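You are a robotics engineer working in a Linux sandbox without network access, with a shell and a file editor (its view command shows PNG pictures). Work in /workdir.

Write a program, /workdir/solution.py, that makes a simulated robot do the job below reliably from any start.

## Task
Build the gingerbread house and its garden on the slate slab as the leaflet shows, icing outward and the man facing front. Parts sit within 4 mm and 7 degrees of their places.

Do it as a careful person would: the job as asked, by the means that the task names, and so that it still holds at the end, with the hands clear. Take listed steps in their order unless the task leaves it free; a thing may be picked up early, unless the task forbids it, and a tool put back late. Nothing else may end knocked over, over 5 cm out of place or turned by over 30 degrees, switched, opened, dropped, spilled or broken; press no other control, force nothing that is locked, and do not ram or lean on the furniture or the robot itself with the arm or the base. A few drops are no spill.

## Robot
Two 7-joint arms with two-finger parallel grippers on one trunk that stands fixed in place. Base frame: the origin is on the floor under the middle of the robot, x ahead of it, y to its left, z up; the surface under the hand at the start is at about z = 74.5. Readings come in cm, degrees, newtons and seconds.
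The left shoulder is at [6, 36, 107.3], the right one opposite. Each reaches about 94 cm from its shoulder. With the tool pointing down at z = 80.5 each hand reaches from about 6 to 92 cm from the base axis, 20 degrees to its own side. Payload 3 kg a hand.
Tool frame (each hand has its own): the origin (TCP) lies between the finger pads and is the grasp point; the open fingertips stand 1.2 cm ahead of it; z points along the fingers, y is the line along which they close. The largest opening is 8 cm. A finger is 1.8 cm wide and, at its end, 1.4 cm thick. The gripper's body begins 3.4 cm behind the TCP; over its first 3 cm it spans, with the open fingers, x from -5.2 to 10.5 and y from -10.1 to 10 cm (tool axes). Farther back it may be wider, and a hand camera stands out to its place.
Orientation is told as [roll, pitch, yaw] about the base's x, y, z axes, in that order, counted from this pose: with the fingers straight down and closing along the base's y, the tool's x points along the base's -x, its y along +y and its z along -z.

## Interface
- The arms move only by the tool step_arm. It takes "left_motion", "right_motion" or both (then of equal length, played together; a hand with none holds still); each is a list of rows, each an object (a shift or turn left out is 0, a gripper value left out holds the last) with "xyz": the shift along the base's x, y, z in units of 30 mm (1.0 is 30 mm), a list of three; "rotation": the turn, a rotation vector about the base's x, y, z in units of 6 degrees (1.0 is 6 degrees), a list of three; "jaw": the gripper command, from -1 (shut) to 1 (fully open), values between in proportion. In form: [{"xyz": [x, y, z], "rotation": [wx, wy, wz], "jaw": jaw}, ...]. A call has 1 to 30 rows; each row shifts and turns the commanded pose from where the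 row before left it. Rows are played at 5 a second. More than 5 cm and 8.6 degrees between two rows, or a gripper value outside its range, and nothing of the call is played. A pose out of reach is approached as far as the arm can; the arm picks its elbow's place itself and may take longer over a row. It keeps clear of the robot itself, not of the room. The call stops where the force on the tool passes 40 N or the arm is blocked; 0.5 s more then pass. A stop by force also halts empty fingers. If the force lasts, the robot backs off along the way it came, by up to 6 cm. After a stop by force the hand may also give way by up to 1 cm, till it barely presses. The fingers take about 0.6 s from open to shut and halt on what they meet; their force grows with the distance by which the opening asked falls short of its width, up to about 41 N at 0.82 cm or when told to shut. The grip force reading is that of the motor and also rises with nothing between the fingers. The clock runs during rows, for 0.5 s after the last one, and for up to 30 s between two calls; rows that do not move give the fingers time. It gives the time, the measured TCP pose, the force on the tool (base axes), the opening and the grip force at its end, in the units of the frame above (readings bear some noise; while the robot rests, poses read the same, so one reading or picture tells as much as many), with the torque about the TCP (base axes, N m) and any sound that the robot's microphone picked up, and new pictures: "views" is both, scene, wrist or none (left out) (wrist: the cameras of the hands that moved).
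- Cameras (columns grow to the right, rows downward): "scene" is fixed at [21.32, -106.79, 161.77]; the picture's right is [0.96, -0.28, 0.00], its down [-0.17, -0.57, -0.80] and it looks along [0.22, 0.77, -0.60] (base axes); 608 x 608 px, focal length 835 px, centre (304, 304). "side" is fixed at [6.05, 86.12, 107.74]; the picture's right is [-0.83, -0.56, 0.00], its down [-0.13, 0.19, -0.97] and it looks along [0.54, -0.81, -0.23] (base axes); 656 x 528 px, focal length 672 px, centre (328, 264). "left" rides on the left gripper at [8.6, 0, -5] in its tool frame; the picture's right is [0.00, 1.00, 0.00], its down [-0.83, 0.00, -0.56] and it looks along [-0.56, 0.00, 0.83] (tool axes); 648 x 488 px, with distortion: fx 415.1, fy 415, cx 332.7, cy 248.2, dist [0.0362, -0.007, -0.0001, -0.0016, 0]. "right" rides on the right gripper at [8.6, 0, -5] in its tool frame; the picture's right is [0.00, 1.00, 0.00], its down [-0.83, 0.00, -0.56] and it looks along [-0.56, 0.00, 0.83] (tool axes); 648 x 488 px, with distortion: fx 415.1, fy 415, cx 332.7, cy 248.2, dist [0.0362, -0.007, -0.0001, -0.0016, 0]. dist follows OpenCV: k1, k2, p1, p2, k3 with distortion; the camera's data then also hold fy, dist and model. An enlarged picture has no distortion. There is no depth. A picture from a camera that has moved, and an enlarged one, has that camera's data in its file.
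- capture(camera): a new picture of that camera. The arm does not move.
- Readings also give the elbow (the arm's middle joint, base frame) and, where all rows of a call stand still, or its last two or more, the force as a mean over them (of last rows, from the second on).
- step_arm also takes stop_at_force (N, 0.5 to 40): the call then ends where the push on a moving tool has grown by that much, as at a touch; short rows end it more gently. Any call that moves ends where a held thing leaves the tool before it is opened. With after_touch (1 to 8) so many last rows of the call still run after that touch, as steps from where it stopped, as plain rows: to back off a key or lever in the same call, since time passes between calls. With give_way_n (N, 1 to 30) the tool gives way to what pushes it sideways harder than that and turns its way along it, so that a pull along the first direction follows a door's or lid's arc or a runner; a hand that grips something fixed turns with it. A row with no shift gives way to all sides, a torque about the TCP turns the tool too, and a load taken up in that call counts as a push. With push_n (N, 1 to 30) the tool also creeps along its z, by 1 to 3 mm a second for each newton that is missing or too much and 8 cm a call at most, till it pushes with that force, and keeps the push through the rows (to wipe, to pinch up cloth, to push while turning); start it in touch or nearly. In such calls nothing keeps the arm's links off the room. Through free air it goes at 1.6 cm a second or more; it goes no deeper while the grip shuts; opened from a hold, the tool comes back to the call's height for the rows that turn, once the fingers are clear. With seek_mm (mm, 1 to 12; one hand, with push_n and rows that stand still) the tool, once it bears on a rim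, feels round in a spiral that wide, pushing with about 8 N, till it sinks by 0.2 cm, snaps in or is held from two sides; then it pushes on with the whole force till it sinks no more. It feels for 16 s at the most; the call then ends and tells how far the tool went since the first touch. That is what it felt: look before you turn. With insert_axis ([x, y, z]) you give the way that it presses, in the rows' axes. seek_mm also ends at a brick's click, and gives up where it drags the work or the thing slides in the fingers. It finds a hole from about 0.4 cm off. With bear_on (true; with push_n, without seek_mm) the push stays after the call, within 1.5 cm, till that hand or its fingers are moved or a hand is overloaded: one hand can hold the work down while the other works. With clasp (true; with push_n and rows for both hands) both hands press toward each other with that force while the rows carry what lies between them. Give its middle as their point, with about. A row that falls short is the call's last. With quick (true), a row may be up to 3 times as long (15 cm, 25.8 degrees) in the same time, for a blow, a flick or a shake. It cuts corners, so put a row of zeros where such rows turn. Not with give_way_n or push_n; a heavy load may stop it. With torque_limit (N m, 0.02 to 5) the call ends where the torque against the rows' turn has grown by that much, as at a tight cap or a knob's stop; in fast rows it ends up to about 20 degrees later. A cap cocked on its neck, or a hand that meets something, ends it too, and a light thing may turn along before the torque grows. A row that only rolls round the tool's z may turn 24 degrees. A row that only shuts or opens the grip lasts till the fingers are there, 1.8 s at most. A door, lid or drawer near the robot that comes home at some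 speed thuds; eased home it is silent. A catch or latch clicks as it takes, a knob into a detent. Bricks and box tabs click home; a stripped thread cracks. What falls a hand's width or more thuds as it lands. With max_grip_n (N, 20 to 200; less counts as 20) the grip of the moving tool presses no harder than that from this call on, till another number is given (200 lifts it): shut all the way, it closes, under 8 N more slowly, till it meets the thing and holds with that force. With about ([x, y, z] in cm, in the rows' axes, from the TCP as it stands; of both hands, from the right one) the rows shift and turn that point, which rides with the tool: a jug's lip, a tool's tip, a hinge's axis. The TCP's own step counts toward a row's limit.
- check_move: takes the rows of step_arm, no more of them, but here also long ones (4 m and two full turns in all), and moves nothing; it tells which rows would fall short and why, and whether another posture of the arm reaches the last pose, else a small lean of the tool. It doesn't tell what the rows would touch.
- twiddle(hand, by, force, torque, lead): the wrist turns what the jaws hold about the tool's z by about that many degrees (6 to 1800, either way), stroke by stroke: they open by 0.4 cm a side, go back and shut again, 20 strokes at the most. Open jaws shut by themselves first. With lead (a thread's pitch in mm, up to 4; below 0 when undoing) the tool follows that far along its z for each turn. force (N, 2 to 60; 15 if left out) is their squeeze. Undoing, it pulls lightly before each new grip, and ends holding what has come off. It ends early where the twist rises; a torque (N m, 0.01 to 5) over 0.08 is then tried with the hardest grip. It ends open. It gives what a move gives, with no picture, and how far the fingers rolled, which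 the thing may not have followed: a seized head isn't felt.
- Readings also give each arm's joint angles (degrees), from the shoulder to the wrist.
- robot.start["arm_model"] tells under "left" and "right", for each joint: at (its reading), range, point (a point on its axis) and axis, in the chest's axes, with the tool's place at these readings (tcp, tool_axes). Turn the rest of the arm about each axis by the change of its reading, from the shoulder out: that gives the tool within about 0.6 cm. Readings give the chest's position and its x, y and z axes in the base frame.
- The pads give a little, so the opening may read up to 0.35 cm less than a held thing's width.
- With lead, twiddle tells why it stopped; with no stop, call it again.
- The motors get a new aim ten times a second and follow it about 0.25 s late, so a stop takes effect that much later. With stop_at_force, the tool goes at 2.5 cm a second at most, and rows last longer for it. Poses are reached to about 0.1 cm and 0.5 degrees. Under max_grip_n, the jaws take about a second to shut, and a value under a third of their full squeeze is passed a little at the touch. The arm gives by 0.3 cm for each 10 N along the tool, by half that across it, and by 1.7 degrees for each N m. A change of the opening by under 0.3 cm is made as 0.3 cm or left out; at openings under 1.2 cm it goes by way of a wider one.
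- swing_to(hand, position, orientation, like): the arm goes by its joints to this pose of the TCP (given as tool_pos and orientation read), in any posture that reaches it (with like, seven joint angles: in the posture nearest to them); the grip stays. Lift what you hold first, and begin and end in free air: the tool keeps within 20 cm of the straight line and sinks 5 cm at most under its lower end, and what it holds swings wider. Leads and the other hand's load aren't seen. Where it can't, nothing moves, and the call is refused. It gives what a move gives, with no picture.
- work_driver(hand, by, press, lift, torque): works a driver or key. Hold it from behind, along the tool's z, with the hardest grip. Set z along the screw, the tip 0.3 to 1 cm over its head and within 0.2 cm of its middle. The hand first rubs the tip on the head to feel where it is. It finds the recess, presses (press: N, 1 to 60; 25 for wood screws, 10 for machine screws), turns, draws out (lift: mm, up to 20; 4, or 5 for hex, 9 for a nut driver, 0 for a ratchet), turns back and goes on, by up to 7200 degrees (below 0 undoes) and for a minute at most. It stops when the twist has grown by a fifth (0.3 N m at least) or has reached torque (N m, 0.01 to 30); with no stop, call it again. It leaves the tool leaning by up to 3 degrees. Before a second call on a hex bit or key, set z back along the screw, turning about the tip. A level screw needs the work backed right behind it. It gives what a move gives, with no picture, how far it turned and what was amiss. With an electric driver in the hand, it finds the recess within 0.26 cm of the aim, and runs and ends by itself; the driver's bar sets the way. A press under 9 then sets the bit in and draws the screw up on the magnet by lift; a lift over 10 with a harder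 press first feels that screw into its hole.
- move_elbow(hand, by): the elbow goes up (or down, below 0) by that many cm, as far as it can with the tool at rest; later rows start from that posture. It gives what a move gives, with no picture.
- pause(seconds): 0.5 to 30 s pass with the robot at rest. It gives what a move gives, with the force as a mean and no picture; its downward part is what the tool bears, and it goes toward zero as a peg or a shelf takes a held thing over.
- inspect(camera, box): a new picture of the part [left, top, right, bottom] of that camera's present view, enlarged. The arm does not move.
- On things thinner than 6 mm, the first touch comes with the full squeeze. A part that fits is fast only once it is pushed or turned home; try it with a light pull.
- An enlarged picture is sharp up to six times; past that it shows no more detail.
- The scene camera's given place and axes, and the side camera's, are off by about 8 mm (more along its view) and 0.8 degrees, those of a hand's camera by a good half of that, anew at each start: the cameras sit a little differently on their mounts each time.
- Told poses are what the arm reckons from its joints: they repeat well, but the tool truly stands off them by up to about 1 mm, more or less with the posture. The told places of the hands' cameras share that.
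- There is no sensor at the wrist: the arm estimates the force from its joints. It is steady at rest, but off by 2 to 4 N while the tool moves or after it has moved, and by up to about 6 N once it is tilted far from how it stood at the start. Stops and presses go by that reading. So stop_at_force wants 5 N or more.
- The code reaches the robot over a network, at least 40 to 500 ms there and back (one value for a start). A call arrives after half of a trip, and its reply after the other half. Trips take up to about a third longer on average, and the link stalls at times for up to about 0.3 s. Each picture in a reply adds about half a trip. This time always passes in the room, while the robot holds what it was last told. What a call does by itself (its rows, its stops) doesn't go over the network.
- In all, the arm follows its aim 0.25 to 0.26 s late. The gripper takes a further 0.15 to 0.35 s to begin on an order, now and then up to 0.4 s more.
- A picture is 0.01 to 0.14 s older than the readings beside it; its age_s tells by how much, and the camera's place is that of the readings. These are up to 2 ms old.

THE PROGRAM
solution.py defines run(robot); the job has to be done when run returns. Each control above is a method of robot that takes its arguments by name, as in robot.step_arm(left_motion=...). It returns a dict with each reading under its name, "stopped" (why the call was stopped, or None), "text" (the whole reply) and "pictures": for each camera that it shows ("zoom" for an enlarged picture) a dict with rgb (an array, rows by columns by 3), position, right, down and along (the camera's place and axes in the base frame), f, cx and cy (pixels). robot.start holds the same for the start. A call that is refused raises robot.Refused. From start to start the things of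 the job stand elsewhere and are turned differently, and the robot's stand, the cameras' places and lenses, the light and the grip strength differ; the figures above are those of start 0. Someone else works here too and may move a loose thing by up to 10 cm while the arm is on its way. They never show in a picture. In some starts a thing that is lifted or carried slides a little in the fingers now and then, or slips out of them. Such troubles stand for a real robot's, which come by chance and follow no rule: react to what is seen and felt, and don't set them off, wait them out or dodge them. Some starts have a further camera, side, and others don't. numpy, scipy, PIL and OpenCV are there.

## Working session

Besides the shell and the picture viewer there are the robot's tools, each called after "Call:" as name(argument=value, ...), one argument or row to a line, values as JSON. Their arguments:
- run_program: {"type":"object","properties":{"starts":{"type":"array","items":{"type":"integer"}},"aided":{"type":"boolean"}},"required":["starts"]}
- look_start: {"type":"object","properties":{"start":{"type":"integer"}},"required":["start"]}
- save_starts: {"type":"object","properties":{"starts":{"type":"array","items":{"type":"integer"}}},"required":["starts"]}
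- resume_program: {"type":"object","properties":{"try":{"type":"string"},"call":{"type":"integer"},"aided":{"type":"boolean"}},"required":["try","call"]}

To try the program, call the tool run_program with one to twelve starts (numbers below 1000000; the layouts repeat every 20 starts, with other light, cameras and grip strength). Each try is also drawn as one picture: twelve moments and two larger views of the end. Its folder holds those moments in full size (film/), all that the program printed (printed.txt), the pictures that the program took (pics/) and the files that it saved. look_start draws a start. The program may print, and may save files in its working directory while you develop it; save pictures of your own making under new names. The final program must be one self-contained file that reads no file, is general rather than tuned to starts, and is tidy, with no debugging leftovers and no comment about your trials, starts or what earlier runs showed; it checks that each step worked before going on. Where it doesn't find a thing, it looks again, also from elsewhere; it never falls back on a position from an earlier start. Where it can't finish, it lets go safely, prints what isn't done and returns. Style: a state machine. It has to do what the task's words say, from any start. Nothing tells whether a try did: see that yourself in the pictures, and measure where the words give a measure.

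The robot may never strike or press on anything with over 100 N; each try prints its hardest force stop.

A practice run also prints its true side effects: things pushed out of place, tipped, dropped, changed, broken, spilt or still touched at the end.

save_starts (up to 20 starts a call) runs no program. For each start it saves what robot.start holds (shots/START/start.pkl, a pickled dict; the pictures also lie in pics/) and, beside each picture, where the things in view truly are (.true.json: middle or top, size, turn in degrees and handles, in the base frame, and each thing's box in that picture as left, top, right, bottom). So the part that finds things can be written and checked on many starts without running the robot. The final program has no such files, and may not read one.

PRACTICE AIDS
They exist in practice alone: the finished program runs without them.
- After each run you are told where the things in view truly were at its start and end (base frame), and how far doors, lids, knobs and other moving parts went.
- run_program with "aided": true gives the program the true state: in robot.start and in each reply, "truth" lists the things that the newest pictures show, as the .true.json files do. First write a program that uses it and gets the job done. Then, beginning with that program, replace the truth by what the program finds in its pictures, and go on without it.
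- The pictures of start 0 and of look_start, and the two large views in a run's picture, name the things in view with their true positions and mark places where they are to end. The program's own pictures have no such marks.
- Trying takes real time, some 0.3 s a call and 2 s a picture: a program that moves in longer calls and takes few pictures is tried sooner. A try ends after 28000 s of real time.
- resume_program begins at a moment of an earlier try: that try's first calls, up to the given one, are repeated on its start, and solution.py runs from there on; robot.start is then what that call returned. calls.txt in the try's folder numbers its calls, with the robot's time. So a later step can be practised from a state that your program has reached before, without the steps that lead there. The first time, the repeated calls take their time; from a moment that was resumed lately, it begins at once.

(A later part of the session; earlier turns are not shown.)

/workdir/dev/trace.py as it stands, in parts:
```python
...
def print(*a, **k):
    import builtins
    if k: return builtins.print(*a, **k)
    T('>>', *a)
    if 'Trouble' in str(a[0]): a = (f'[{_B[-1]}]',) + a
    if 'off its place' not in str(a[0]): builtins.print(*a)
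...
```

```bash
cd /workdir && cat src/f_plan.py src/g_job.py
```

```text
# ---------------------------------------------------------------- planning

MAX_TILT = 50.0

# Grips across a plate's edges: the middle (x, z), the closing line's angle from x, and the width.
EDGE_GRIPS = {"wall": [(x, 3.0, 90, 6.0) for x in (-2.5, 0, 2.5)],
              "door gable": [(side * 3.8, 2.0, 0, 4.8) for side in (-1, 1)],
              "plain gable": [(side * 5.7, 3.52, 90, 7.05) for side in (-1, 1)],
              "short tree": [(0, 3.0, 90, 6.0), (0, 0.5, 0, 5.6), (0, 4.6, 0, 3.6)],
              "tall tree": [(0, 4.6, 0, 3.6), (0, 2.7, 0, 4.6), (0, 0.5, 0, 5.6)],
              "man": [(0, 3.95, 0, 4.88), (0, 5.5, 0, 2.2)],
              "fence": [(0, 2.0, 0, 6.4), (0, 1.7, 90, 3.4)]}


@dataclass
class Grip:
    """The tool's pose in a part's frame, the width between the pads, and how poor a hold it is."""
    pose: np.ndarray
    width: float
    cost: float

    def opening(self, play):
        return round(min(self.width + play, FULL_OPENING), 1)


def grips_about(centre, width, cost, backs):
    """Grips that close along the y of this pose, from all sides, with the tool held back by so much."""
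    return [Grip(centre @ turn("y", angle) @ turn("z", flip) @ FINGERS_DOWN @ shift(z=-back), width, cost + extra)
            for angle in range(0, 360, 15) for flip in (0, 180) for back, extra in backs]


@lru_cache(maxsize=None)
def grips(kind):
    shape = SHAPES[kind]
    if kind == "stick":
        return [grip for y in (0, -3, 3) for grip in grips_about(
            shift(y=y) @ turn("z", 90), 1.0, abs(y) / 2, [(0.8, 0)])]
    if kind == "roof":
        knob = [grip for angle in (0, 90) for grip in grips_about(
            shift(z=THICKNESS + 0.8) @ turn("z", angle), 1.7, 0, [(0.6, 0), (0.85, 0.3), (1.1, 0.9)])]
        return knob + [grip for y in (0, -3.5, 3.5) for grip in grips_about(
            shift(0, y, THICKNESS / 2) @ turn("z", 90), 7.2, 2 + abs(y) / 4, [(0.3, 0), (0.95, 0.5)])]
    found = []
    outline = shape.solids[0].outline
    pad = np.mgrid[-0.8:0.81:0.2, -0.8:0.81:0.2].reshape(2, -1).T
    for x, z in np.mgrid[-5.6:5.7:0.8, 0.6:11:0.6].reshape(2, -1).T:
        depth = outline_distance(outline, np.r_[[(x, z)], pad + (x, z)])
        covered = (depth < 0).mean()
        if covered > 0.35 and depth[0] > -2.1:
            cost = 2 * (1 - covered) + abs(x) / 4 + 0.5 * max(0, depth[0] + 1.8)
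            found += grips_about(shift(x, 0, z), THICKNESS, cost, [(0.25, 0)])
    for x, z, angle, width in EDGE_GRIPS[kind]:
        centre = shift(x, 0, z) @ turn("y", angle) @ turn("z", 90)
        found += grips_about(centre, width, 1.8 + abs(x) / 4, [(0.3, 0), (0.65, 0.2), (0.95, 0.6)])
    return found


def equivalents(kind, pose):
    """The poses in which a part looks the same."""
    if kind == "stick":
        return [pose @ turn("z", flip) @ turn("y", roll) for flip in (0, 180) for roll in range(0, 360, 15)]
    return [pose, pose @ turn("z", 180)] if kind in ("roof", "short tree", "tall tree") else [pose]


def tilt(tool):
    return np.degrees(np.arccos(np.clip(-tool[2, 2], -1, 1)))


def skins(things):
    return np.concatenate([apply(thing.pose, thing.shape.skin) for thing in things] + [np.zeros((0, 3))])


def room(solids, pose, points, reach=3.0):
    """The least distance from solids at this pose to the points and to the table, up to the reach."""
    corners = np.concatenate([solid.corners for solid in solids])
    local = apply(inverse(pose), points)
    local = local[((local > corners.min(0) - reach) & (local < corners.max(0) + reach)).all(1)]
    return min([reach, apply(pose, corners)[:, 2].min() - TABLE_HEIGHT]
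               + [solid.distance(local, reach).min() for solid in solids if len(local)])


def crowding(tool, opening, points):
    """A cost for how little room the hand has at this pose and on its way there; infinite for none."""
    cost = 0.0
    for back in (0.0, 1.5, APPROACH):
        pose = tool @ shift(z=-back)
        body = room(HAND_BODY, pose, points, 1.2)
        fingers = room(finger_solids(opening), pose, points, 0.4) if body > 0.3 else 0.0
        if fingers < 0.07:
            return np.inf
        cost = max(cost, 2.5 * (1.2 - body) + 3 * (0.4 - fingers))
    return cost


def strain(arm, tool, rise):
    """A cost for how near the arm is to its limits at this pose and above it; infinite out of reach."""
    cost = 0.0
    for pose in (tool, moved(tool @ shift(z=-APPROACH), rise * UP)):
        joints = arm.chain.solve(pose)
        if joints is None:
            return np.inf
        spare = min((joints - arm.chain.limits[:, 0]).min(), (arm.chain.limits[:, 1] - joints).min(), joints[3] - 30)
        cost = max(cost, (18 - spare) / 12, (15 - abs(joints[5])) * abs(joints[4]) / 400)
    return cost


@dataclass
class Plan:
    arm: Arm
    grip: Grip
    target: np.ndarray
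    drop: float
    cost: float


def plan_transfer(arms, part, target, rise, others):
    """The best hand and grip to take the part where it is and to let it go at the target, or None."""
    around = skins(others)
    with_part = np.r_[around, skins([part])]
    options = []
    for goal in equivalents(part.kind, target):
        for grip in grips(part.kind):
            tilts = np.array([tilt(part.pose @ grip.pose), tilt(goal @ grip.pose)])
            if tilts.max() < MAX_TILT:
                options.append((grip.cost + (tilts ** 2).sum() / 2500, grip, goal))
    best, at_pick = Plan(None, None, None, 0.0, np.inf), {}
    for cost, grip, goal in sorted(options, key=lambda option: option[0]):
        if cost >= best.cost:
            break
        pick, place = part.pose @ grip.pose, goal @ grip.pose
        if id(grip) not in at_pick:
            at_pick[id(grip)] = crowding(pick, grip.opening(2.0), with_part)
        cost += at_pick[id(grip)]
        if cost >= best.cost:
            continue
        cramped, drop = min((crowding(moved(place, drop * UP), grip.opening(1.0), around) + 2.5 * drop, drop)
                            for drop in (0.05, 0.35))
        for arm in arms if cost + cramped < best.cost else []:
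            total = cost + cramped + strain(arm, pick, 3) + strain(arm, place, rise)
            total += np.linalg.norm(pick[:3, 3] - arm.chain.shoulder) / 60
            if total < best.cost:
                best = Plan(arm, grip, goal, drop, total)
    return best if best.arm else None


def arm_gap(arm, joints, other):
    (a, a_radii), (b, b_radii) = arm.chain.spheres(joints), other.chain.spheres(other.joints)
    return (np.linalg.norm(a[:, None] - b, axis=2) - a_radii[:, None] - b_radii).min()


def viewpoints(arm, other, thing, others):
    """Tool poses from which the arm's camera sees the thing well, the best first."""
    spots = np.concatenate([few(spots, 60 if colour == thing.shape.colour else 12)
                            for colour, spots in thing.shape.spots.items() if colour != "bare"])
    points, normals = apply(thing.pose, spots[:, 0]), spots[:, 1] @ thing.pose[:3, :3].T
    blockers = other.solids() + blockers_for(thing, others)
    around, found = skins(others + [thing]), []
    for azimuth, elevation, distance in product(range(0, 360, 20), (25, 40, 55, 75), (28, 36)):
        tool = looking(thing.middle, distance, azimuth, elevation)
        joints = arm.chain.solve(tool)
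        if joints is None or tool[0, 3] < 18 or arm_gap(arm, joints, other) < 5:
            continue
        eye = (tool @ CAMERA_PLACE)[:3, 3]
        sight = unit(eye - points)
        shown = np.clip((sight * normals).sum(1), 0, 0.7)
        for solid, pose in blockers:
            shown[solid.hides(apply(inverse(pose), points + 0.3 * sight), apply(inverse(pose), eye))] = 0
        score = shown.mean() * (1 - distance / 200) * (1 - np.abs(joints - arm.joints).max() / 800)
        found.append((score, tool))
    return (tool for _, tool in sorted(found, key=lambda option: -option[0])
            if room(HAND_BODY + finger_solids(FULL_OPENING), tool, around, 4) >= 4)


def routes(arm, other, goal, others):
    """Ways to the goal that are clear: up to one pose, by the joints to another, and down."""
    around = skins(others)
    hand = HAND_BODY + finger_solids(round(arm.opening, 1))
    load = [(hand, np.eye(4))] + ([(arm.held.shape.solids, arm.in_hand)] if arm.held else [])
    corners = np.concatenate([apply(pose, solid.corners) for solids, pose in load for solid in solids])

    def raised(pose, height):
        return moved(pose, UP * max(0.0, TABLE_HEIGHT + height - apply(pose, corners)[:, 2].min()))

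    def clear(joints):
        tool = arm.chain.forward(joints)[0]
        return (arm_gap(arm, joints, other) > least_gap
                and all(room(solids, tool @ pose, around, 2.5) >= 2.5 for solids, pose in load))

    least_gap = min(1.5, arm_gap(arm, arm.joints, other) - 0.5)
    final = arm.chain.solve(goal)
    if final is None or arm_gap(arm, final, other) < 3:
        return
    for height in (0, 6, 10, 14, 18, 23, 28):
        start, end = raised(arm.aim, height), raised(goal, height)
        first = arm.joints if gap(start, arm.aim)[0] < 0.01 else arm.chain.solve(start)
        last = arm.chain.solve(end)
        if first is not None and last is not None:
            count = int(gap(start, end)[0] / 2.5 + np.abs(last - first).max() / 12) + 3
            if all(clear(joints) for joints in np.linspace(first, last, count)):
                yield start, end, last


# ---------------------------------------------------------------- the job

@dataclass(eq=False)
class Step:
    """One part to be set in: its place in the slab's frame, and the height at which it first touches."""
    name: str
    kind: str
    place: np.ndarray
    engagement: float
    part: Thing = None
    tries: int = 0


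def leaflet_steps():
    steps = [Step(f"{side} wall", "wall", WALL_PLACES[side], CLIP_HEIGHT) for side in SIDES]
    steps += [Step("door gable", "door gable", shift(y=-2), 6.0),
              Step("plain gable", "plain gable", shift(y=7) @ turn("z", 180), 6.0)]
    steps += [Step(f"{side} roof", "roof", ROOF_PLACES[side], 0.8) for side in SIDES]
    steps += [Step("candy stick", "stick", STICK_PLACE, 0.8)]
    steps += [Step(f"{side} short tree", "short tree", TREE_PLACES[side], CLIP_HEIGHT) for side in SIDES]
    steps += [Step(f"{side} tall tree", "tall tree", TREE_PLACES[side] @ turn("z", 90), 6.0) for side in SIDES]
    return steps + [Step("man", "man", MAN_PLACE, CLIP_HEIGHT), Step("fence", "fence", FENCE_PLACE, CLIP_HEIGHT)]


def misplacement(thing, target):
    """By how many cm and degrees a part is off a place."""
    if thing.kind == "stick":
        angle = np.degrees(np.arccos(min(1.0, abs(thing.pose[:3, 1] @ target[:3, 1]))))
    else:
        angle = min(gap(thing.pose, pose)[1] for pose in equivalents(thing.kind, target))
    return np.linalg.norm(thing.middle - apply(target, thing.shape.middle)), angle


class Builder:
    """The state machine. Each state is a method that returns the next state."""

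    HOVER = 1.2
    MAX_TRIES = 7

    def __init__(self, robot):
        self.robot = robot
        self.arms = [Arm(robot, side) for side in SIDES]
        self.steps = leaflet_steps()
        self.slab = self.leaflet = self.step = self.part = self.plan = None
        self.loose = []
        self.helper_pose = None

    # ---- what is known

    @property
    def placed(self):
        return [step.part for step in self.steps if step.part]

    def things(self, but=None):
        return [t for t in [self.slab, self.leaflet] + self.placed + self.loose if t and t is not but]

    def other(self, arm):
        return self.arms[arm is self.arms[0]]

    def target(self):
        return self.slab.pose @ self.step.place

    def shift_slab(self, pose):
        change = pose @ inverse(self.slab.pose)
        for thing in [self.slab] + self.placed:
            thing.pose = change @ thing.pose

    # ---- moving

    def try_travel(self, arm, goal):
        for start, end, joints in routes(arm, self.other(arm), goal, self.things(but=arm.held)):
            if gap(start, arm.aim)[0] > 0.01 and not arm.move(start):
                raise Trouble(f"the {arm.side} hand was stopped on its way up")
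            if arm.swing(end, joints):
                if gap(end, goal)[0] > 0.01 and not arm.move(goal, 2.0):
                    raise Trouble(f"the {arm.side} hand was stopped on its way down")
                return True
        return False

    def park(self, arm):
        outward = np.sign(arm.chain.shoulder[1])
        return any(self.try_travel(arm, shift(x, y * outward, 110) @ FINGERS_DOWN) for x, y in ((40, 42), (45, 30)))

    def travel(self, arm, goal):
        """Goes to the pose by a clear way, with the other arm moved aside if need be."""
        if arm.chain.solve(goal) is None:
            return False
        other = self.other(arm)
        return (self.try_travel(arm, goal) or (self.park(other) and self.try_travel(arm, goal))
                or (self.park(arm) and self.try_travel(arm, goal)))

    # ---- looking

    def photo(self, arm, box=None):
        if box is None:
            picture = self.robot.capture(camera=arm.side)["pictures"][arm.side]
        else:
            picture = self.robot.inspect(camera=arm.side, box=box)["pictures"]["zoom"]
        fingers = [(solid, arm.pose) for solid in finger_solids(round(arm.opening, 2))]
        return View(picture, arm.camera_pose(picture), fingers + self.other(arm).solids(), arm.cast)

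    def close_up(self, arm, thing, margin=2.5):
        """An enlarged picture of the thing and its surroundings."""
        lens = self.robot.start["pictures"][arm.side]
        view = View(lens, arm.pose @ CAMERA_PLACE @ arm.mount, [], arm.cast)
        pixels = view.project(apply(thing.pose, thing.shape.skin))
        extent = np.ptp(pixels, axis=0) + 2 * margin * view.focal / np.linalg.norm(thing.middle - view.eye)
        size = view.size * np.clip((extent / view.size).max(), 0.25, 1.0)
        corner = np.clip((pixels.min(0) + pixels.max(0) - size) / 2, 0, view.size - size)
        return self.photo(arm, [int(value) for value in (*corner, *(corner + size))])

    def face(self, arm, thing):
        """Brings the arm's camera to where it sees the thing well."""
        other = self.other(arm)
        travel = self.try_travel if other.held else self.travel
        return any(travel(arm, tool) for tool in islice(viewpoints(arm, other, thing, self.things(but=thing)), 12))

    def anchor(self, views):
        """Corrects the common pose of these pictures by the slab in them; tells how well it showed."""
        seen, merit = refine(self.slab, views, self.things(but=self.slab), (0.15, 0.15, 0.15, 0.25, 0.25, 0.3))
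        for view in views if merit > CONVINCING else []:
            view.pose = self.slab.pose @ inverse(seen.pose) @ view.pose
        return merit

    def calibrate(self, arm):
        """Finds how the camera sits on the hand, from pictures of the slab and of the hand's fingers."""
        side, records = np.sign(arm.chain.shoulder[1]), []
        for azimuth, elevation in ((-75, 55), (0, 60), (-30, 80), (-50, 65), (20, 70), (-100, 60)):
            if len(records) < 3 and self.travel(arm, looking(self.slab.middle, 35, azimuth * side, elevation)):
                view = self.photo(arm)
                slab, merit = refine(self.slab, [view], [], (0.7, 0.7, 0.6, 0.8, 0.8, 1.2))
                if merit < CONVINCING:
                    raise Trouble("the slab is not where it was seen")
                top = slab.shape.spots["grey"][slab.shape.spots["grey"][:, 1, 2] > 0.9, 0]
                arm.cast = np.median(view.lookup(view.tint, apply(slab.pose, top)), axis=0)
                view.hands = []
                fingers = fit(Shape(finger_solids(round(arm.opening, 2)), step=0.15), arm.pose, [view],
                              (0.4, 0.4, 0.4, 0.6, 0.6, 0.6), pivot=arm.pose)
                records.append((view.pose @ inverse(arm.mount), inverse(view.pose) @ slab.pose,
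                                arm.pose, inverse(view.pose) @ fingers.pose))

        def slab_at(values):
            return moved(self.slab.pose, values[:3]) @ turn("z", values[3])

        def misses(values):
            found = [values[:6] / 0.6, [(slab_at(values[6:])[2, 3] - TABLE_HEIGHT - SLAB_THICKNESS) / 0.1]]
            for told, slab, tool, fingers in records:
                camera = told @ twist(values[:6])
                found.append(difference(slab_at(values[6:]), camera @ slab) / (0.1, 0.1, 0.1, 0.25, 0.25, 0.25))
                found.append(untwist(inverse(tool) @ camera @ fingers) / (0.12, 0.04, 0.12, 1, 3, 1))
            return np.concatenate(found)

        solution = least_squares(misses, np.zeros(10), loss="soft_l1")
        if len(records) < 2 or np.abs(solution.fun).max() > 8:
            raise Trouble(f"the pictures of the {arm.side} camera don't agree")
        arm.mount = twist(solution.x[:6])
        self.slab.pose = slab_at(solution.x[6:])

    # ---- states

    def find_slab(self):
        for y, arm in product((0, 25, -25), self.arms):
            if self.travel(arm, looking((50, y, TABLE_HEIGHT), 48, -20 * np.sign(arm.chain.shoulder[1]), 68)):
                found = identify(["slab"], laid_out, [self.photo(arm)], [], 1.0)
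                if found:
                    pose = laid_out("slab")[0]
                    pose = moved(turn("z", heading(found[0].pose[:3, 0])) @ pose, (*found[0].pose[:2, 3], 0))
                    self.slab = Thing("slab", pose)
                    self.leaflet = self.leaflet or Thing("leaflet", pose)
                    return self.calibrate_cameras
        raise Trouble("the slab is not to be seen")

    def calibrate_cameras(self):
        for arm in self.arms:
            self.calibrate(arm)
        return self.survey

    def survey(self):
        wanted = [step.kind for step in self.steps if not step.part]
        views = []
        for arm, side in zip(self.arms, SIDES.values()):
            centre, count = apply(self.slab.pose, (32 * side, 1, 2)), len(views)
            for azimuth, elevation in ((0, 48), (45, 58), (0, 58), (-30, 60), (0, 70)):
                if len(views) < count + 2 and self.travel(arm, looking(centre, 42, azimuth * side, elevation)):
                    views.append(self.photo(arm))
        self.loose = []
        self.loose = identify(wanted, laid_out, views, self.things())
        return self.choose

    def choose(self):
        self.step = next((step for step in self.steps if not step.part), None)
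        if not self.step:
            return self.finish
        self.step.tries += 1
        if self.step.tries > self.MAX_TRIES:
            return self.finish
        parts = [thing for thing in self.loose if thing.kind == self.step.kind]
        if not parts:
            return self.survey
        self.part = min(parts, key=lambda thing: thing.middle[0])
        return self.locate

    def locate(self):
        part = self.part
        arms = sorted(self.arms, key=lambda arm: np.linalg.norm(part.middle - arm.chain.shoulder))
        arm = next((arm for arm in arms if self.face(arm, part)), None)
        if not arm:
            raise Trouble(f"no camera can get a view of the {part.kind}")
        lean = 5.0 if part.kind == "roof" else 1.5
        seen, merit = refine(part, [self.close_up(arm, part)], self.things(but=part), (0.4, 0.4, lean / 12, lean, lean, 3))
        if merit < CONVINCING:
            return self.search
        part.pose = seen.pose
        self.plan = plan_transfer(self.arms, part, self.target(), self.step.engagement, self.things(but=part))
        if not self.plan:
            raise Trouble(f"no grip fits the {part.kind}")
        return self.pick

    def search(self):
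        part, views = self.part, []
        centre = np.r_[part.middle[:2], TABLE_HEIGHT + 2]
        for arm in self.arms:
            side = np.sign(arm.chain.shoulder[1])
            for azimuth, elevation in ((0, 55), (-70, 55), (50, 60), (-120, 60), (0, 80)):
                if len(views) < 3 and self.travel(arm, looking(centre, 42, azimuth * side, elevation)):
                    views.append(self.photo(arm))
        found = identify([part.kind], anyhow, views, self.things(but=part), 4.0)
        if not found:
            raise GiveUp(f"the {part.kind} is not to be seen")
        part.pose = found[0].pose
        distance, angle = misplacement(part, self.target())
        if distance < 0.3 and angle < 4:
            self.loose.remove(part)
            self.step.part = part
        return self.choose

    def pick(self):
        arm, grip, part = self.plan.arm, self.plan.grip, self.part
        arm.set_jaws(grip.opening(2.0))
        if not self.travel(arm, part.pose @ grip.pose @ shift(z=-APPROACH)):
            raise Trouble(f"there is no way to the {part.kind}")
        seen, merit = refine(part, [self.photo(arm)], self.things(but=part), (0.25, 0.25, 0.08, 0.5, 0.5, 1.5))
        if merit < CONVINCING:
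            return self.choose
        part.pose = seen.pose
        tool = part.pose @ grip.pose
        arm.engaged = True
        if not (arm.move(tool @ shift(z=-APPROACH + 0.5)) and arm.move(tool, 0.5, stop_at_force=9)):
            raise Trouble(f"the fingers met something at the {part.kind}")
        seen, merit = refine(part, [self.photo(arm)], self.things(but=part), (0.25, 0.25, 0.08, 0.5, 0.5, 1.5))
        if merit < CONVINCING or misplacement(seen, part.pose)[0] > 0.5:
            raise Trouble(f"the {part.kind} is no longer between the fingers")
        arm.set_jaws(0)
        if abs(arm.opening - grip.width) > 0.45:
            arm.set_jaws(grip.opening(2.0))
            raise Trouble(f"the fingers did not close on the {part.kind}")
        arm.held, arm.in_hand = part, inverse(grip.pose)
        if not arm.move(moved(arm.aim, 2 * UP), 0.5, stop_at_force=15):
            raise Trouble(f"the {part.kind} does not come free")
        arm.engaged = False
        return self.aim

    def hover(self, height):
        return moved(self.plan.target, height * UP) @ inverse(self.plan.arm.in_hand)

    def measure_held(self):
        """Finds how the part sits in the fingers, from both hands' pictures of it and the slab."""
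        arm, part = self.plan.arm, self.part
        helper = self.other(arm)
        own, beside = [self.photo(arm)], [self.photo(helper), self.close_up(helper, part)]
        if max(self.anchor(own), self.anchor(beside)) < CONVINCING:
            raise GiveUp("the slab is not where it was")
        self.helper_pose = beside[0].pose
        for spread in ((0.4, 0.12, 0.4, 1, 4, 1), (0.9, 0.15, 0.9, 2, 12, 2)):
            seen, merit = refine(part, own + beside[1:], self.things(but=part), spread, arm.pose)
            if merit > CONVINCING:
                arm.hold(part, seen.pose)
                return
        raise GiveUp(f"the {part.kind} is not seen in the fingers")

    def aim(self):
        arm, height = self.plan.arm, self.step.engagement + self.HOVER
        if not self.travel(arm, self.hover(height)):
            raise Trouble("there is no way to the slab")
        self.face(self.other(arm), self.part)
        return self.align

    def align(self):
        arm, height = self.plan.arm, self.step.engagement + self.HOVER
        for _ in range(4):
            self.measure_held()
            distance, angle = gap(arm.pose, self.hover(height))
            arm.move(self.hover(height), 0.5)
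            if distance < 0.35 and angle < 2.5:
                return self.insert
        raise Trouble(f"the {self.part.kind} does not stay still in the fingers")

    def insert(self):
        arm, drop = self.plan.arm, self.plan.drop
        arm.engaged = True
        for height, pace in ((max(self.step.engagement - 0.6, drop + 0.5), 0.25), (drop + 0.5, 0.4), (drop, 0.12)):
            if gap(arm.aim, self.hover(height))[0] > 0.01 and not arm.move(self.hover(height), pace, stop_at_force=7):
                break
        self.measure_held()
        distance, angle = misplacement(self.part, moved(self.target(), drop * UP))
        if distance < 0.27 and angle < 3.5:
            return self.release
        self.step.tries += 1
        if self.step.tries > self.MAX_TRIES:
            raise GiveUp(f"the {self.part.kind} does not go in")
        rise = self.hover(self.step.engagement + self.HOVER)[2, 3] - arm.aim[2, 3]
        arm.move(moved(arm.aim, max(rise, 0.5) * UP), 0.5, stop_at_force=15)
        return self.align

    def release(self):
        arm = self.plan.arm
        arm.held = None
        arm.set_jaws(self.plan.grip.opening(1.0))
        arm.back_out()
        self.part.pose = self.plan.target
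        return self.check

    def check(self):
        arm, part = self.plan.arm, self.part
        own, beside = self.photo(arm), self.close_up(self.other(arm), part)
        self.anchor([own])
        beside.pose = self.helper_pose
        seen, merit = refine(part, [own, beside], self.things(but=part), (0.25, 0.25, 0.25, 2.5, 2.5, 2.5))
        distance, angle = misplacement(seen, self.target())
        print(f"{self.step.name}: {10 * distance:.1f} mm and {angle:.1f} degrees off its place")
        if merit < CONVINCING:
            return self.search
        part.pose = seen.pose
        if distance > 0.3 or angle > 4.5:
            raise Trouble(f"the {self.step.name} is not in its place")
        self.loose.remove(part)
        self.step.part = part
        return self.choose

    def recover(self):
        if any(arm.held for arm in self.arms):
            self.step.tries += 1
            return self.aim if self.step.tries <= self.MAX_TRIES else self.finish
        for arm in self.arms:
            if arm.engaged:
                arm.back_out()
        return self.choose

    def find_dropped(self):
        arm = self.plan.arm
        arm.held = None
        arm.set_jaws(self.plan.grip.opening(1.0))
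        arm.back_out()
        return self.search

    def finish(self):
        for arm in self.arms:
            self.park(arm)
        missing = [step.name for step in self.steps if not step.part]
        print("Not done: " + ", ".join(missing) if missing else "The house and its garden are built.")

    def run(self):
        state = self.find_slab
        while state:
            try:
                state = state()
            except Trouble as trouble:
                print(f"Trouble: {trouble}")
                if isinstance(trouble, GiveUp) or not self.step:
                    return
                state = self.find_dropped if isinstance(trouble, Slipped) else self.recover


def run(robot):
    Builder(robot).run()
```

```bash
cd /workdir && cat dev/trace.py dev/plans.py dev/tools.py dev/bundle.py dev/show.py dev/lib.py; ls runs; cat /tmp/src_v1/c_arm.py | sed -n 60,200p
```

```text
# ======== dev only
import pickle, time, sys, traceback
np.set_printoptions(precision=2, suppress=True, linewidth=200)
_T = open('trace.txt', 'w'); _LOG = dict(views=[], fits=[]); _B = []; _t0 = time.time()
def T(*a): print(*a, file=_T, flush=True)
def print(*a, **k):
    import builtins
    if k: return builtins.print(*a, **k)
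    T('>>', *a)
    if 'Trouble' in str(a[0]): a = (f'[{_B[-1]}]',) + a
    if 'off its place' not in str(a[0]): builtins.print(*a)
_photo = Builder.photo
def photo(self, arm, box=None):
    v = _photo(self, arm, box); v.index = len(_LOG['views'])
    _LOG['views'].append(dict(side=arm.side, box=box, pose=v.pose, focal=v.focal, centre=v.centre, dist=v.distortion, cast=v.cast,
        poses={a.side: a.pose for a in self.arms}, openings={a.side: a.opening for a in self.arms}, joints={a.side: a.joints for a in self.arms}, state=_B[-1] if _B else ''))
    return v
Builder.photo = photo
_refine = refine
def refine(thing, views, others, spread, pivot=None):
    f, m = _refine(thing, views, others, spread, pivot)
    if sys._getframe(1).f_code.co_name not in ('identify', '<listcomp>'):
        T(f'   fit#{len(_LOG["fits"])} {thing.kind} v{[v.index for v in views]} merit {m:.2f}', difference(thing.pose, f.pose) if pivot is None else ('tool', untwist(inverse(pivot) @ f.pose @ inverse(thing.pose) @ pivot)))
        _LOG['fits'].append(dict(kind=thing.kind, pose=thing.pose, result=f.pose, merit=m, views=[(v.index, v.pose) for v in views], others=[(t.kind, t.pose) for t in others], spread=spread, pivot=pivot))
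    return f, m
_identify = identify
def identify(kinds, rests, views, known, *a, **k):
    t = time.time(); F = _identify(kinds, rests, views, known, *a, **k)
    T(f'   identify#{len(_LOG["fits"])} v{[v.index for v in views]} {len(F)}/{len(kinds)} {time.time()-t:.0f}s', '; '.join(f'{x.kind} {x.middle.round(1)} {x.merit:.2f}' for x in F))
    _LOG['fits'].append(dict(kinds=list(kinds), rests=rests.__name__, views=[(v.index, v.pose) for v in views], others=[(t.kind, t.pose) for t in known], found=[(t.kind, t.pose) for t in F]))
    return F
_plan = plan_transfer
def plan_transfer(arms, part, target, *a, **k):
    t = time.time(); P = _plan(arms, part, target, *a, **k)
    if P: T('   plan', P.arm.side, P.grip.pose[:3, 3], 'w', P.grip.width, 'tilt', round(tilt(part.pose @ P.grip.pose)), round(tilt(P.target @ P.grip.pose)), 'drop', P.drop, 'cost', round(P.cost, 1), f'{time.time()-t:.0f}s')
    else: T('   no plan', f'{time.time()-t:.0f}s')
    return P
_finish = Arm.finish
def finish(self, reply, aim):
    self.clock = reply['clock']; _LOG['clock'] = reply['clock']
    extra = [l for l in reply['text'].split('\n') if 'sound' in l.lower() or 'heard' in l.lower()]
    if reply['stopped'] or extra: T('   STOP', self.side, reply['stopped'], extra, reply[self.side + '_ft_force'], reply[self.side + '_tool_pos'], 'w', reply[self.side + '_grip_width'])
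    try: return _finish(self, reply, aim)
    finally:
        d = gap(self.pose, aim)
        if not reply['stopped'] and (d[0] > .25 or d[1] > 1): T('   SHORT', self.side, np.round(d, 2), self.joints, reply['text'][:150].replace('\n', ' ') if 'short' in reply['text'] else '')
Arm.finish = finish
_jaws = Arm.set_jaws
def set_jaws(self, opening):
    _jaws(self, opening)
    if opening == 0: T('   closed', self.opening)
Arm.set_jaws = set_jaws
class _Robot:
    def __init__(s, r): s.r = r; s.n = 0; s.start = r.start; s.Refused = r.Refused
    def __getattr__(s, k):
        def call(**a):
            s.n += 1
            try:
                r = getattr(s.r, k)(**a)
                if r.get('truth') and r.get('pictures'): _LOG.setdefault('truth', {})[len(_LOG['views'])] = r['truth']
                return r
            except s.r.Refused as e:
                T('   REFUSED', k, str(e)[:200]); raise
        return call
def _wrap(name):
    f = getattr(Builder, name)
    def g(self, *a):
        _B.append(name); T(f'{name} [{self.step.name if self.step else ""}] call {self.robot.n} t {_LOG.get("clock")} real {time.time()-_t0:.0f}')
        return f(self, *a)
    g.__name__ = name; setattr(Builder, name, g)
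import inspect as _i
_names = list(Builder.__dict__)
for _n in _names[_names.index('find_slab'):]:
    if callable(getattr(Builder, _n)) and _n not in ('run', 'hover', 'measure_held') and not _n.startswith('_') and Builder.__dict__[_n].__code__.co_argcount == 1: _wrap(_n)
def run(robot):
    b = Builder(_Robot(robot))
    try: b.run()
    except Exception: T(traceback.format_exc()); raise
    finally:
        T('mounts', [untwist(a.mount) for a in b.arms], 'slab', b.slab and untwist(b.slab.pose))
        pickle.dump(_LOG, open('log.pkl', 'wb'))
from tools import *
for i in map(int,sys.argv[1:]):
    s,T,L=start_data(i)
    class R: start=s
    B=Builder(R); things=true_things(T); B.slab=[t for t in things if t.kind=='slab'][0]; B.leaflet=Thing('leaflet',B.slab.pose); B.loose=[t for t in things if t.kind!='slab']
    print('layout',i)
    for st in B.steps:
        B.step=st; parts=[t for t in B.loose if t.kind==st.kind]
        if not parts: print('  ',st.name,'not in truth'); continue
        part=min(parts,key=lambda t:t.middle[0]); t=time.time()
        P=plan_transfer(B.arms,part,B.target(),st.engagement,B.things(but=part))
        if P: print('  ',st.name,P.arm.side,P.grip.pose[:3,3].round(1),'w',P.grip.width,'tilt',round(tilt(part.pose@P.grip.pose)),round(tilt(P.target@P.grip.pose)),P.drop,round(P.cost,1),f'{time.time()-t:.0f}s')
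        else: print('  ',st.name,'NO PLAN',f'{time.time()-t:.0f}s')
        part.pose=B.target(); B.loose.remove(part); st.part=part
from lib import *
import time
NAMES={'slate slab':'slab','gingerbread wall':'wall','gingerbread door gable':'door gable','gingerbread plain gable':'plain gable','short biscuit tree':'short tree','tall biscuit tree':'tall tree','gingerbread roof':'roof','gingerbread man':'man','chocolate biscuit fence':'fence','candy stick':'stick'}
def true_things(truth):
    out=[]
    for t in truth:
        k=NAMES.get(t['name'])
        if not k: continue
        z={'slab':75.9,'stick':t['centre'][2]}.get(k,75.3)
        out.append(Thing(k,shift(*t['centre'][:2],z)@turn('z',t['yaw']+(90 if k=='stick' else 0)*0)))
    return out
class FakeArm(Arm):
    def __init__(s,pose,opening,mount=np.eye(4)): s.pose,s.opening,s.mount=pose,opening,mount
def view_of(l,mount=np.eye(4),cast=np.array([.08,.07])):
    arms={s:FakeArm(l['poses'][s],l['openings'][s],mount) for s in l['poses']}
    own=arms[l['side']]
    hands=[(s,own.pose) for s in finger_solids(round(own.opening,2))]+[x for s,a in arms.items() if a is not own for x in a.solids()]
    return View(l['pic'],own.camera_pose(l['pic']),hands,cast)
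def overlay(view,things,k=1,others=True):
    im=cv2.resize(view.rgb.astype('u1'),None,fx=k,fy=k,interpolation=cv2.INTER_CUBIC)
    for t in things:
        bl=[s for o in things if o is not t and o.kind!='slab' for s in o.solids()] if others else []
        c,o,_=visible_edges(t.shape,t.pose,view,bl)
        for p,oo in zip((view.project(apply(t.pose,t.shape.edges[c,0]))+.5)*k-.5,o):
            cv2.circle(im,tuple(np.round(p*16).astype(int)),14 if k<2 else 20,(0,255,255) if oo else (255,0,255),-1,cv2.LINE_AA,4)
    return im
def crop(im,view,thing,k=1,pad=15):
    p=view.project(apply(thing.pose,thing.shape.skin))*k
    a=np.maximum(p.min(0)-pad,0).astype(int); b=(p.max(0)+pad).astype(int)
    return im[a[1]:b[1],a[0]:b[0]]
def old_log(path):
    out={}
    for l in pickle.load(open(path,'rb')):
        def P(p,R): T=np.eye(4); T[:3,:3]=R; T[:3,3]=p; return T
        o='left' if l[1]=='right' else 'right'
        d=dict(tag=l[0],side=l[1],pic=l[4],poses={l[1]:P(l[2],l[3])},openings={l[1]:8.0})
        if len(l)>5: d['poses'][o]=P(l[5],l[6]); d['openings']={'left':l[7],'right':l[8]}
        out[l[0]]=d
    return out
def start_data(i):
    s=pickle.load(open(f'/workdir/shots/{i}/start.pkl','rb')); T={}
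    for f in sorted(glob.glob(f'/workdir/shots/{i}/pics/*.true.json')):
        for t in json.load(open(f))['things']: T.setdefault((t['name'],tuple(t['centre'])),t)
    class R: start=s
    arms={k:Arm(R,k) for k in SIDES}
    L=[dict(tag='start',side=k,pic=s['pictures'][k],poses={k:a.pose for k,a in arms.items()},openings={k:8.0 for k in arms}) for k in arms]
    return s,list(T.values()),L
PAL={'brown':(200,100,20),'green':(0,220,0),'red':(255,0,0),'yellow':(255,255,0),'grey':(80,80,120),'white':(255,255,255)}
def classes(v):
    im=np.zeros(v.rgb.shape)
    for k in('grey','brown','green','yellow','red','white'):
        a=v.colours[k][...,None]; im=im*(1-a)+a*PAL[k]
    return im.astype('u1')
class Try:
    def __init__(s,name):
        s.dir=glob.glob(f'/workdir/runs/{name}*')[0]; s.log=pickle.load(open(s.dir+'/log.pkl','rb'))
        s.files=[f for f in sorted(glob.glob(s.dir+'/pics/*.png'),key=lambda f:int(f.split('/')[-1].split('_')[0])) if not f.split('/')[-1].startswith('000_')]
        s.files=s.files[len(s.files)-len(s.log['views']):]
    def view(s,i,pose=None):
        d=s.log['views'][i]; rgb=cv2.imread(s.files[i])[...,::-1]
        pic=dict(rgb=rgb,f=d['focal'][0],fy=d['focal'][1],cx=d['centre'][0]+.5,cy=d['centre'][1]+.5,dist=d['dist'])
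        o='left' if d['side']=='right' else 'right'
        hands=[(x,d['poses'][d['side']]) for x in finger_solids(round(d['openings'][d['side']],2))]+FakeArm(d['poses'][o],d['openings'][o]).solids()
        v=View(pic,d['pose'] if pose is None else pose,hands,d['cast']); v.index=i; return v
    def fit(s,n):
        f=s.log['fits'][n]; return f,[s.view(i,p) for i,p in f['views']],[Thing(k,p) for k,p in f['others']]
    def show(s,n,k=1):
        f,V,O=s.fit(n); T=[Thing(f['kind'],f['result'])] if 'kind' in f else [Thing(*x) for x in f['found']]
        ims=[]
        for v in V:
            im=cv2.resize(v.rgb.astype('u1'),None,fx=k,fy=k,interpolation=cv2.INTER_CUBIC)
            for t in T:
                c,o,_=visible_edges(t.shape,t.pose,v,blockers_for(t,O))
                for p,oo in zip((v.project(apply(t.pose,t.shape.edges[c,0]))+.5)*k-.5,o):
                    cv2.circle(im,tuple(np.round(p*16).astype(int)),16,(0,255,255) if oo else (255,0,255),-1,cv2.LINE_AA,4)
            ims.append(im)
        return ims
    def builder(s,i,n):
        st=pickle.load(open(f"/workdir/shots/{int(s.dir.split('start')[-1].split('_')[0])%20}/start.pkl",'rb'))
        class R: start=st
        B=Builder(R); d=s.log['views'][i]
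        for a in B.arms: a.pose=a.aim=d['poses'][a.side]; a.opening=d['openings'][a.side]; a.joints=d['joints'][a.side] if 'joints' in d else a.chain.solve(a.pose)
        f,V,O=s.fit(n); O+=[Thing(f['kind'],f['result'])]
        B.slab=[t for t in O if t.kind=='slab'][0]; B.leaflet=[t for t in O if t.kind=='leaflet'][0]; B.loose=[t for t in O if t.kind not in('slab','leaflet')]
        return B
from tools import *
import os
def gather(run):
    p=f'/tmp/bundle_{run}.pkl'
    if os.path.exists(p): return pickle.load(open(p,'rb'))
    R=Try(run); out=[]; seen=set()
    mounts=dict(zip(('left','right'),[np.array([float(x) for x in m.split(',')]) for m in __import__('re').findall(r'array\(\[(.*?)\]\)',open(R.dir+'/trace.txt').read().split('mounts')[1])]))
    for n,f in enumerate(R.log['fits']):
        if f.get('kind')!='slab': continue
        f,V,O=R.fit(n); v=V[0]; d=R.log['views'][v.index]; key=(d['side'],tuple(d['poses'][d['side']][:3,3].round(0)))
        if key in seen: continue
        seen.add(key); t=Thing('slab',f['result'])
        r=fit(t.shape,t.pose,[v],(.5,.5,.5,1,1,1),blockers_for(t,O))
        js=json.load(open(R.files[v.index].replace('.png','.json')))
        told=FakeArm(d['poses'][d['side']],8).camera_pose(js)
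        fg=None
        if d['state']=='calibrate_cameras':
            v.hands=[]; tool=d['poses'][d['side']]
            fg=inverse(v.pose)@fit(Shape(finger_solids(round(d['openings'][d['side']],2)),step=0.15),tool,[v],(0.4,0.4,0.4,0.6,0.6,0.6),pivot=tool).pose
        out.append(dict(side=d['side'],state=d['state'],told=told,rel=inverse(v.pose)@r.pose,sup=r.support,seen=r.seen,tool=d['poses'][d['side']],fg=fg,i=v.index))
    tr=[t for k in sorted(R.log['truth'])[:3] for t in R.log['truth'][k] if t['name']=='slate slab'][0]
    pickle.dump((out,tr),open(p,'wb')); return out,tr
if __name__=='__main__':
  for run in sys.argv[1:]:
    D,tr=gather(run); D=[d for d in D if d['seen']>110 and d['sup']>.5]
    def slab(x): return shift(x[0],x[1],75.9)@turn('z',x[2])
    def res(x,raw=False):
        o=[]
        for d in D:
            k=3+7*(d['side']=='right'); rel=d['rel'].copy(); rel[2,3]*=1+x[k+6]/100
            o.append(difference(slab(x),d['told']@twist(x[k:k+6])@rel))
        o=np.array(o)
        return o if raw else (o/[.1,.1,.1,.25,.25,.25]).ravel()
    x=least_squares(res,np.r_[tr['centre'][:2],tr['yaw'],np.zeros(14)],loss='soft_l1').x
    print(run,len(D),'slab-truth',x[:3]-[*tr['centre'][:2],tr['yaw']],'\n L',x[3:10],'R',x[10:],'\n rms',np.sqrt((res(x,True)**2).mean(0)))
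    for s,k in (('left',3),('right',10)):
        print('  fingers',s,np.array([untwist(inverse(d['tool'])@d['told']@twist(x[k:k+6])@d['fg']) for d in D if d['side']==s and d['fg'] is not None]).mean(0),' dist',[round(np.linalg.norm(d['rel'][:3,3])) for d in D if d['side']==s])
from tools import *
# show.py RUN cols scale f12 v13 ...
R=Try(sys.argv[1]); ims=[];lab=[]
for a in sys.argv[4:]:
    x=R.show(int(a[1:])) if a[0]=='f' else [R.view(int(a[1:])).rgb.astype('u1')]
    ims+=x; lab+=[a]*len(x)
sheet(ims,'/tmp/s.png',int(sys.argv[2]),lab,float(sys.argv[3]))
import glob,sys,pickle,json
sys.path.insert(0,'/workdir/dev')
from sheet import sheet
for _f in sorted(glob.glob('/workdir/src/*.py')): exec(compile(open(_f).read(),_f,'exec'))
np.set_printoptions(precision=2,suppress=True,linewidth=160)
002_start0
003_start0
004_start0
005_start0
006_start0
007_start1
007_start7
008_start0
009_start0
009_start1
010_start2
010_start3
010_start4
010_start5
010_start6
010_start7
                return joints if spare.min() > JOINT_MARGIN and joints[3] > 35 else None
            jacobian = np.c_[np.radians(np.cross(axes, tool[:3, 3] - points)), axes][free]
            step = np.linalg.solve(jacobian @ jacobian.T + 1e-4 * np.eye(6), jacobian @ error)
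            joints[free] += step * min(1, 25 / np.abs(step).max())
        return None

    def spheres(self, joints):
        """Centres and radii of spheres that cover the arm and its hand."""
        tool, points, _ = self.forward(joints)
        line = [points[0], points[3], points[4], apply(tool, (0, 0, -21)), apply(tool, (0, 0, -10))]
        links = np.concatenate([np.linspace(a, b, count)
                                for a, b, count in zip(line, line[1:], (5, 7, 2, 3))])
        hand = apply(tool, [(0, -7, -7), (0, 7, -7), (8.5, 0, -7), (0, 0, -2)])
        return np.r_[links, hand], np.r_[np.full(len(links), 7.0), np.full(len(hand), 4.5)]


class Arm:
    """One arm with its gripper and its camera."""

    def __init__(self, robot, side):
        self.robot, self.side = robot, side
        chest = frame(*robot.start["chest axes"], robot.start["chest position"])
        self.chain = Chain(robot.start["arm_model"][side], chest)
        self.mount = np.eye(4)
        self.cast = np.array([0.08, 0.07])
        self.held = None
        self.in_hand = None
        self.engaged = False
        self.read(robot.start)
        self.aim = self.pose

    def read(self, reply):
        self.pose = (shift(*reply[f"{self.side}_tool_pos"])
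                     @ turn("xyz", reply[f"{self.side}_orientation"]) @ FINGERS_DOWN)
        self.joints = np.array(reply[f"{self.side}_joint angles"])
        self.opening = reply[f"{self.side}_grip_width"]
        if self.held:
            self.held.pose = self.pose @ self.in_hand

    def finish(self, reply, aim):
        """Takes in the reply to a motion, and tells whether it ran to its end."""
        self.read(reply)
        self.aim = self.pose if reply["stopped"] else aim
        if self.held and (self.opening < 0.3 or "left the" in (reply["stopped"] or "")):
            raise Slipped(f"the {self.held.kind} slipped out of the fingers")
        return not reply["stopped"]

    def move(self, goal, pace=3.0, **options):
        """Goes in a straight line, by so many cm a row. False where it was stopped."""
        step = difference(self.aim, goal)
        count = int(max(np.linalg.norm(step[:3]) / pace, np.linalg.norm(step[3:]) / min(8, 6 * pace))) + 1
        step = step / count
        row = {"xyz": list(step[:3] / 3), "rotation": list(step[3:] / 6)}
        for done in range(0, count, MAX_ROWS):
            rows = [row] * min(MAX_ROWS, count - done)
            reply = self.robot.step_arm(**{f"{self.side}_motion": rows}, **options)
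            if not self.finish(reply, advanced(self.aim, step * len(rows))):
                return False
        return True

    def swing(self, goal, joints):
        """Goes by the joints. False where it was refused or stopped."""
        orientation = Rotation.from_matrix((goal @ FINGERS_DOWN)[:3, :3]).as_euler("xyz", degrees=True)
        try:
            reply = self.robot.swing_to(hand=self.side, position=list(goal[:3, 3]),
                                        orientation=list(orientation), like=list(joints))
        except self.robot.Refused:
            return False
        return self.finish(reply, goal)

    def set_jaws(self, opening):
        row = {"jaw": 2 * opening / FULL_OPENING - 1}
        self.read(self.robot.step_arm(**{f"{self.side}_motion": [row]}, max_grip_n=GRIP_FORCE))

    def hold(self, part, pose):
        self.held, self.in_hand, part.pose = part, inverse(self.pose) @ pose, pose

    def back_out(self):
        self.engaged = False
        self.move(self.aim @ shift(z=-APPROACH), 1.0)

    def solids(self):
        """The hand's solids, each with the pose that it is given in."""
        return [(solid, self.pose) for solid in HAND_BODY + finger_solids(round(self.opening, 2))]

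    def camera_pose(self, picture):
        """Where the camera is, by the picture's told axes and the calibrated mount."""
        told = frame(picture["right"], picture["down"], picture["along"])
        told[:3, 3] = self.pose[:3, 3] + (told @ inverse(CAMERA_PLACE))[:3, :3] @ CAMERA_PLACE[:3, 3]
        return told @ self.mount


def looking(target, distance, azimuth, elevation, roll=0.0):
    """The tool's pose whose camera looks at the target, along that heading and so far down."""
    camera = turn("z", azimuth) @ turn("y", elevation) @ frame((0, 1, 0), (0, 0, 1), (1, 0, 0)) @ turn("z", roll)
    return shift(*target) @ camera @ shift(z=-distance) @ inverse(CAMERA_PLACE)
```

View /workdir/start0/pics/000_scene.png

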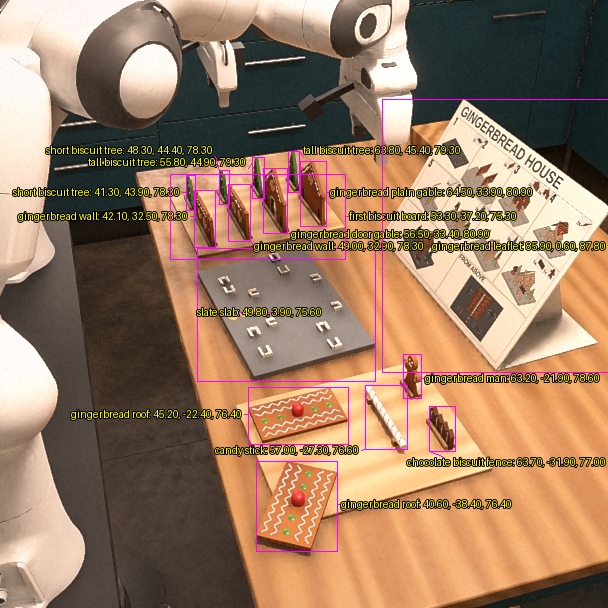

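```bash
cd /workdir && grep -h -A3 "left the" runs/010_start7/trace.txt | cut -c1-260; cat runs/010_start7/trace.txt | sed -n 1,60p | cut -c1-200; export PYTHONPATH=dev:$PYTHONPATH; python3 - <<'E'
import json,glob
zs=set()
for f in glob.glob('shots/*/pics/*scene.true.json'):
    for t in json.load(open(f))['things']:
        if t['name']=='slate slab': zs.add(round(t['centre'][2],2))
print(zs)
E
```

```text
   STOP right stopped in row 4 (right hand): the held thing left the tool; the commanded pose is now the measured one ['heard: thud'] [-0.5, -0.1, -0.8] [37.92, -44.75, 90.84] w 0.22
>> Trouble: the roof slipped out of the fingers
find_dropped [right roof] call 187 t 307.8 real 386
search [right roof] call 189 t 310.8 real 388
--
   STOP right stopped (right hand): the held thing left the tool; the commanded pose is now the measured one [] [-0.8, 1.2, 0.6] [43.78, -18.23, 92.24] w 0.22
>> Trouble: the roof slipped out of the fingers
find_dropped [right roof] call 209 t 361.4 real 438
search [right roof] call 211 t 364.7 real 441
find_slab [] call 0 t None real 0
   identify#0 v[0] 1/1 3s slab [38.4 -5.1 75.6] 0.59
calibrate_cameras [] call 2 t 1.9 real 5
   fit#1 slab v[1] merit 0.56 [-0.25  0.13  0.05  0.25 -0.27  0.19]
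   fit#2 slab v[2] merit 0.54 [ 0.22 -0.05  0.04  0.32  0.39  0.07]
   fit#3 slab v[3] merit 0.57 [ 0.05 -0.02  0.06  0.15  0.2  -0.04]
   fit#4 slab v[4] merit 0.55 [ 0.02 -0.67  0.43 -0.31  0.14  0.01]
   fit#5 slab v[5] merit 0.50 [-0.6  -0.25  0.52  0.11  0.57  0.01]
   fit#6 slab v[6] merit 0.53 [-0.28 -0.43  0.7  -0.25  0.57 -0.1 ]
survey [] call 16 t 25.5 real 26
   identify#7 v[7, 8, 9, 10] 13/13 52s short tree [31.1 32.7 78.4] 0.70; roof [ 37.8 -44.7  76.3] 0.70; short tree [38.1 32.6 78.4] 0.68; man [ 53.8 -34.5  78.6] 0.62; stick [ 46.6 -38.5  76.7] 0.60; 
choose [] call 24 t 36.6 real 87
locate [left wall] call 24 t 36.6 real 87
   fit#8 wall v[11] merit 0.76 [ 0.11 -0.02 -0.07  0.14 -0.51 -0.34]
   plan right [ 0.   -0.    4.45] w 0.7 tilt 0 0 drop 0.05 cost 1.3 3s
pick [left wall] call 26 t 60.7 real 105
   fit#9 wall v[12] merit 0.65 [-0.    0.09  0.1   0.28  0.04  0.03]
   fit#10 wall v[13] merit 0.79 [-0.05 -0.11  0.06 -0.17  0.03 -0.3 ]
   closed 0.68
aim [left wall] call 36 t 82.3 real 122
align [left wall] call 40 t 91.7 real 135
   fit#11 slab v[14] merit 0.64 [-0.05 -0.    0.13 -0.11  0.45 -0.22]
   fit#12 slab v[15, 16] merit 0.61 [-0.07 -0.1   0.02 -0.08 -0.11  0.15]
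   fit#13 wall v[14, 16] merit 0.74 ('tool', array([ 0.01, -0.03,  0.15,  0.35,  0.26,  0.15]))
insert [left wall] call 44 t 94.1 real 140
   fit#14 slab v[17] merit 0.63 [-0.05 -0.02  0.14 -0.1   0.34 -0.18]
   fit#15 slab v[18, 19] merit 0.60 [-0.08 -0.09  0.01 -0.09 -0.12  0.08]
   fit#16 wall v[17, 19] merit 0.65 ('tool', array([-0.01,  0.02,  0.01,  0.23,  0.01,  0.01]))
release [left wall] call 49 t 97.7 real 148
check [left wall] call 51 t 102.2 real 151
   fit#17 slab v[20] merit 0.56 [-0.04 -0.04  0.15 -0.18  0.58 -0.18]
   fit#18 wall v[20, 21] merit 0.74 [ 0.01  0.01  0.02 -0.28  0.14  0.24]
>> left wall: 0.4 mm and 0.4 degrees off its place
choose [left wall] call 53 t 102.2 real 153
locate [right wall] call 53 t 102.2 real 153
   fit#19 wall v[22] merit 0.76 [ 0.11 -0.02 -0.06 -0.31 -0.6  -0.59]
   plan left [5.66 0.   5.04] w 0.7 tilt 15 15 drop 0.05 cost 3.8 4s
pick [right wall] call 55 t 108.9 real 162
   fit#20 wall v[23] merit 0.82 [-0.01 -0.09  0.02 -0.08  0.11  0.03]
   fit#21 wall v[24] merit 0.72 [-0.02  0.03  0.01 -0.02 -0.05 -0.04]
   closed 0.68
aim [right wall] call 66 t 130.6 real 178
align [right wall] call 70 t 139.8 real 189
   fit#22 slab v[25] merit 0.69 [-0.11 -0.03  0.03  0.26  0.32  0.19]
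   fit#23 slab v[26, 27] merit 0.49 [ 0.02  0.03 -0.06  0.01 -0.15  0.1 ]
   fit#24 wall v[25, 27] merit 0.58 ('tool', array([-0.01,  0.02, -0.01,  0.14, -0.31,  0.32]))
insert [right wall] call 74 t 142.1 real 194
   fit#25 slab v[28] merit 0.61 [-0.09 -0.02 -0.02  0.13  0.28  0.13]
   fit#26 slab v[29, 30] merit 0.50 [ 0.02  0.04 -0.06  0.07 -0.17  0.11]
   fit#27 wall v[28, 30] merit 0.58 ('tool', array([-0.01, -0.02,  0.  ,  0.15, -0.04, -0.05]))
release [right wall] call 79 t 145.7 real 201
check [right wall] call 81 t 150.1 real 205
   fit#28 slab v[31] merit 0.70 [-0.08 -0.01 -0.01  0.25  0.2   0.14]
   fit#29 wall v[31, 32] merit 0.66 [ 0.01 -0.02 -0.01 -0.33 -0.16 -0.05]
>> right wall: 0.1 mm and 0.4 degrees off its place
choose [right wall] call 83 t 150.1 real 206
locate [door gable] call 83 t 150.1 real 206
   fit#30 door gable v[33] merit 0.65 [ 0.12  0.04 -0.13 -0.04  0.1  -0.23]
   plan left [0.   0.   9.25] w 0.7 tilt 0 0 drop 0.05 cost 1.0 1s
pick [door gable] call 86 t 154.9 real 211
{75.6}
```

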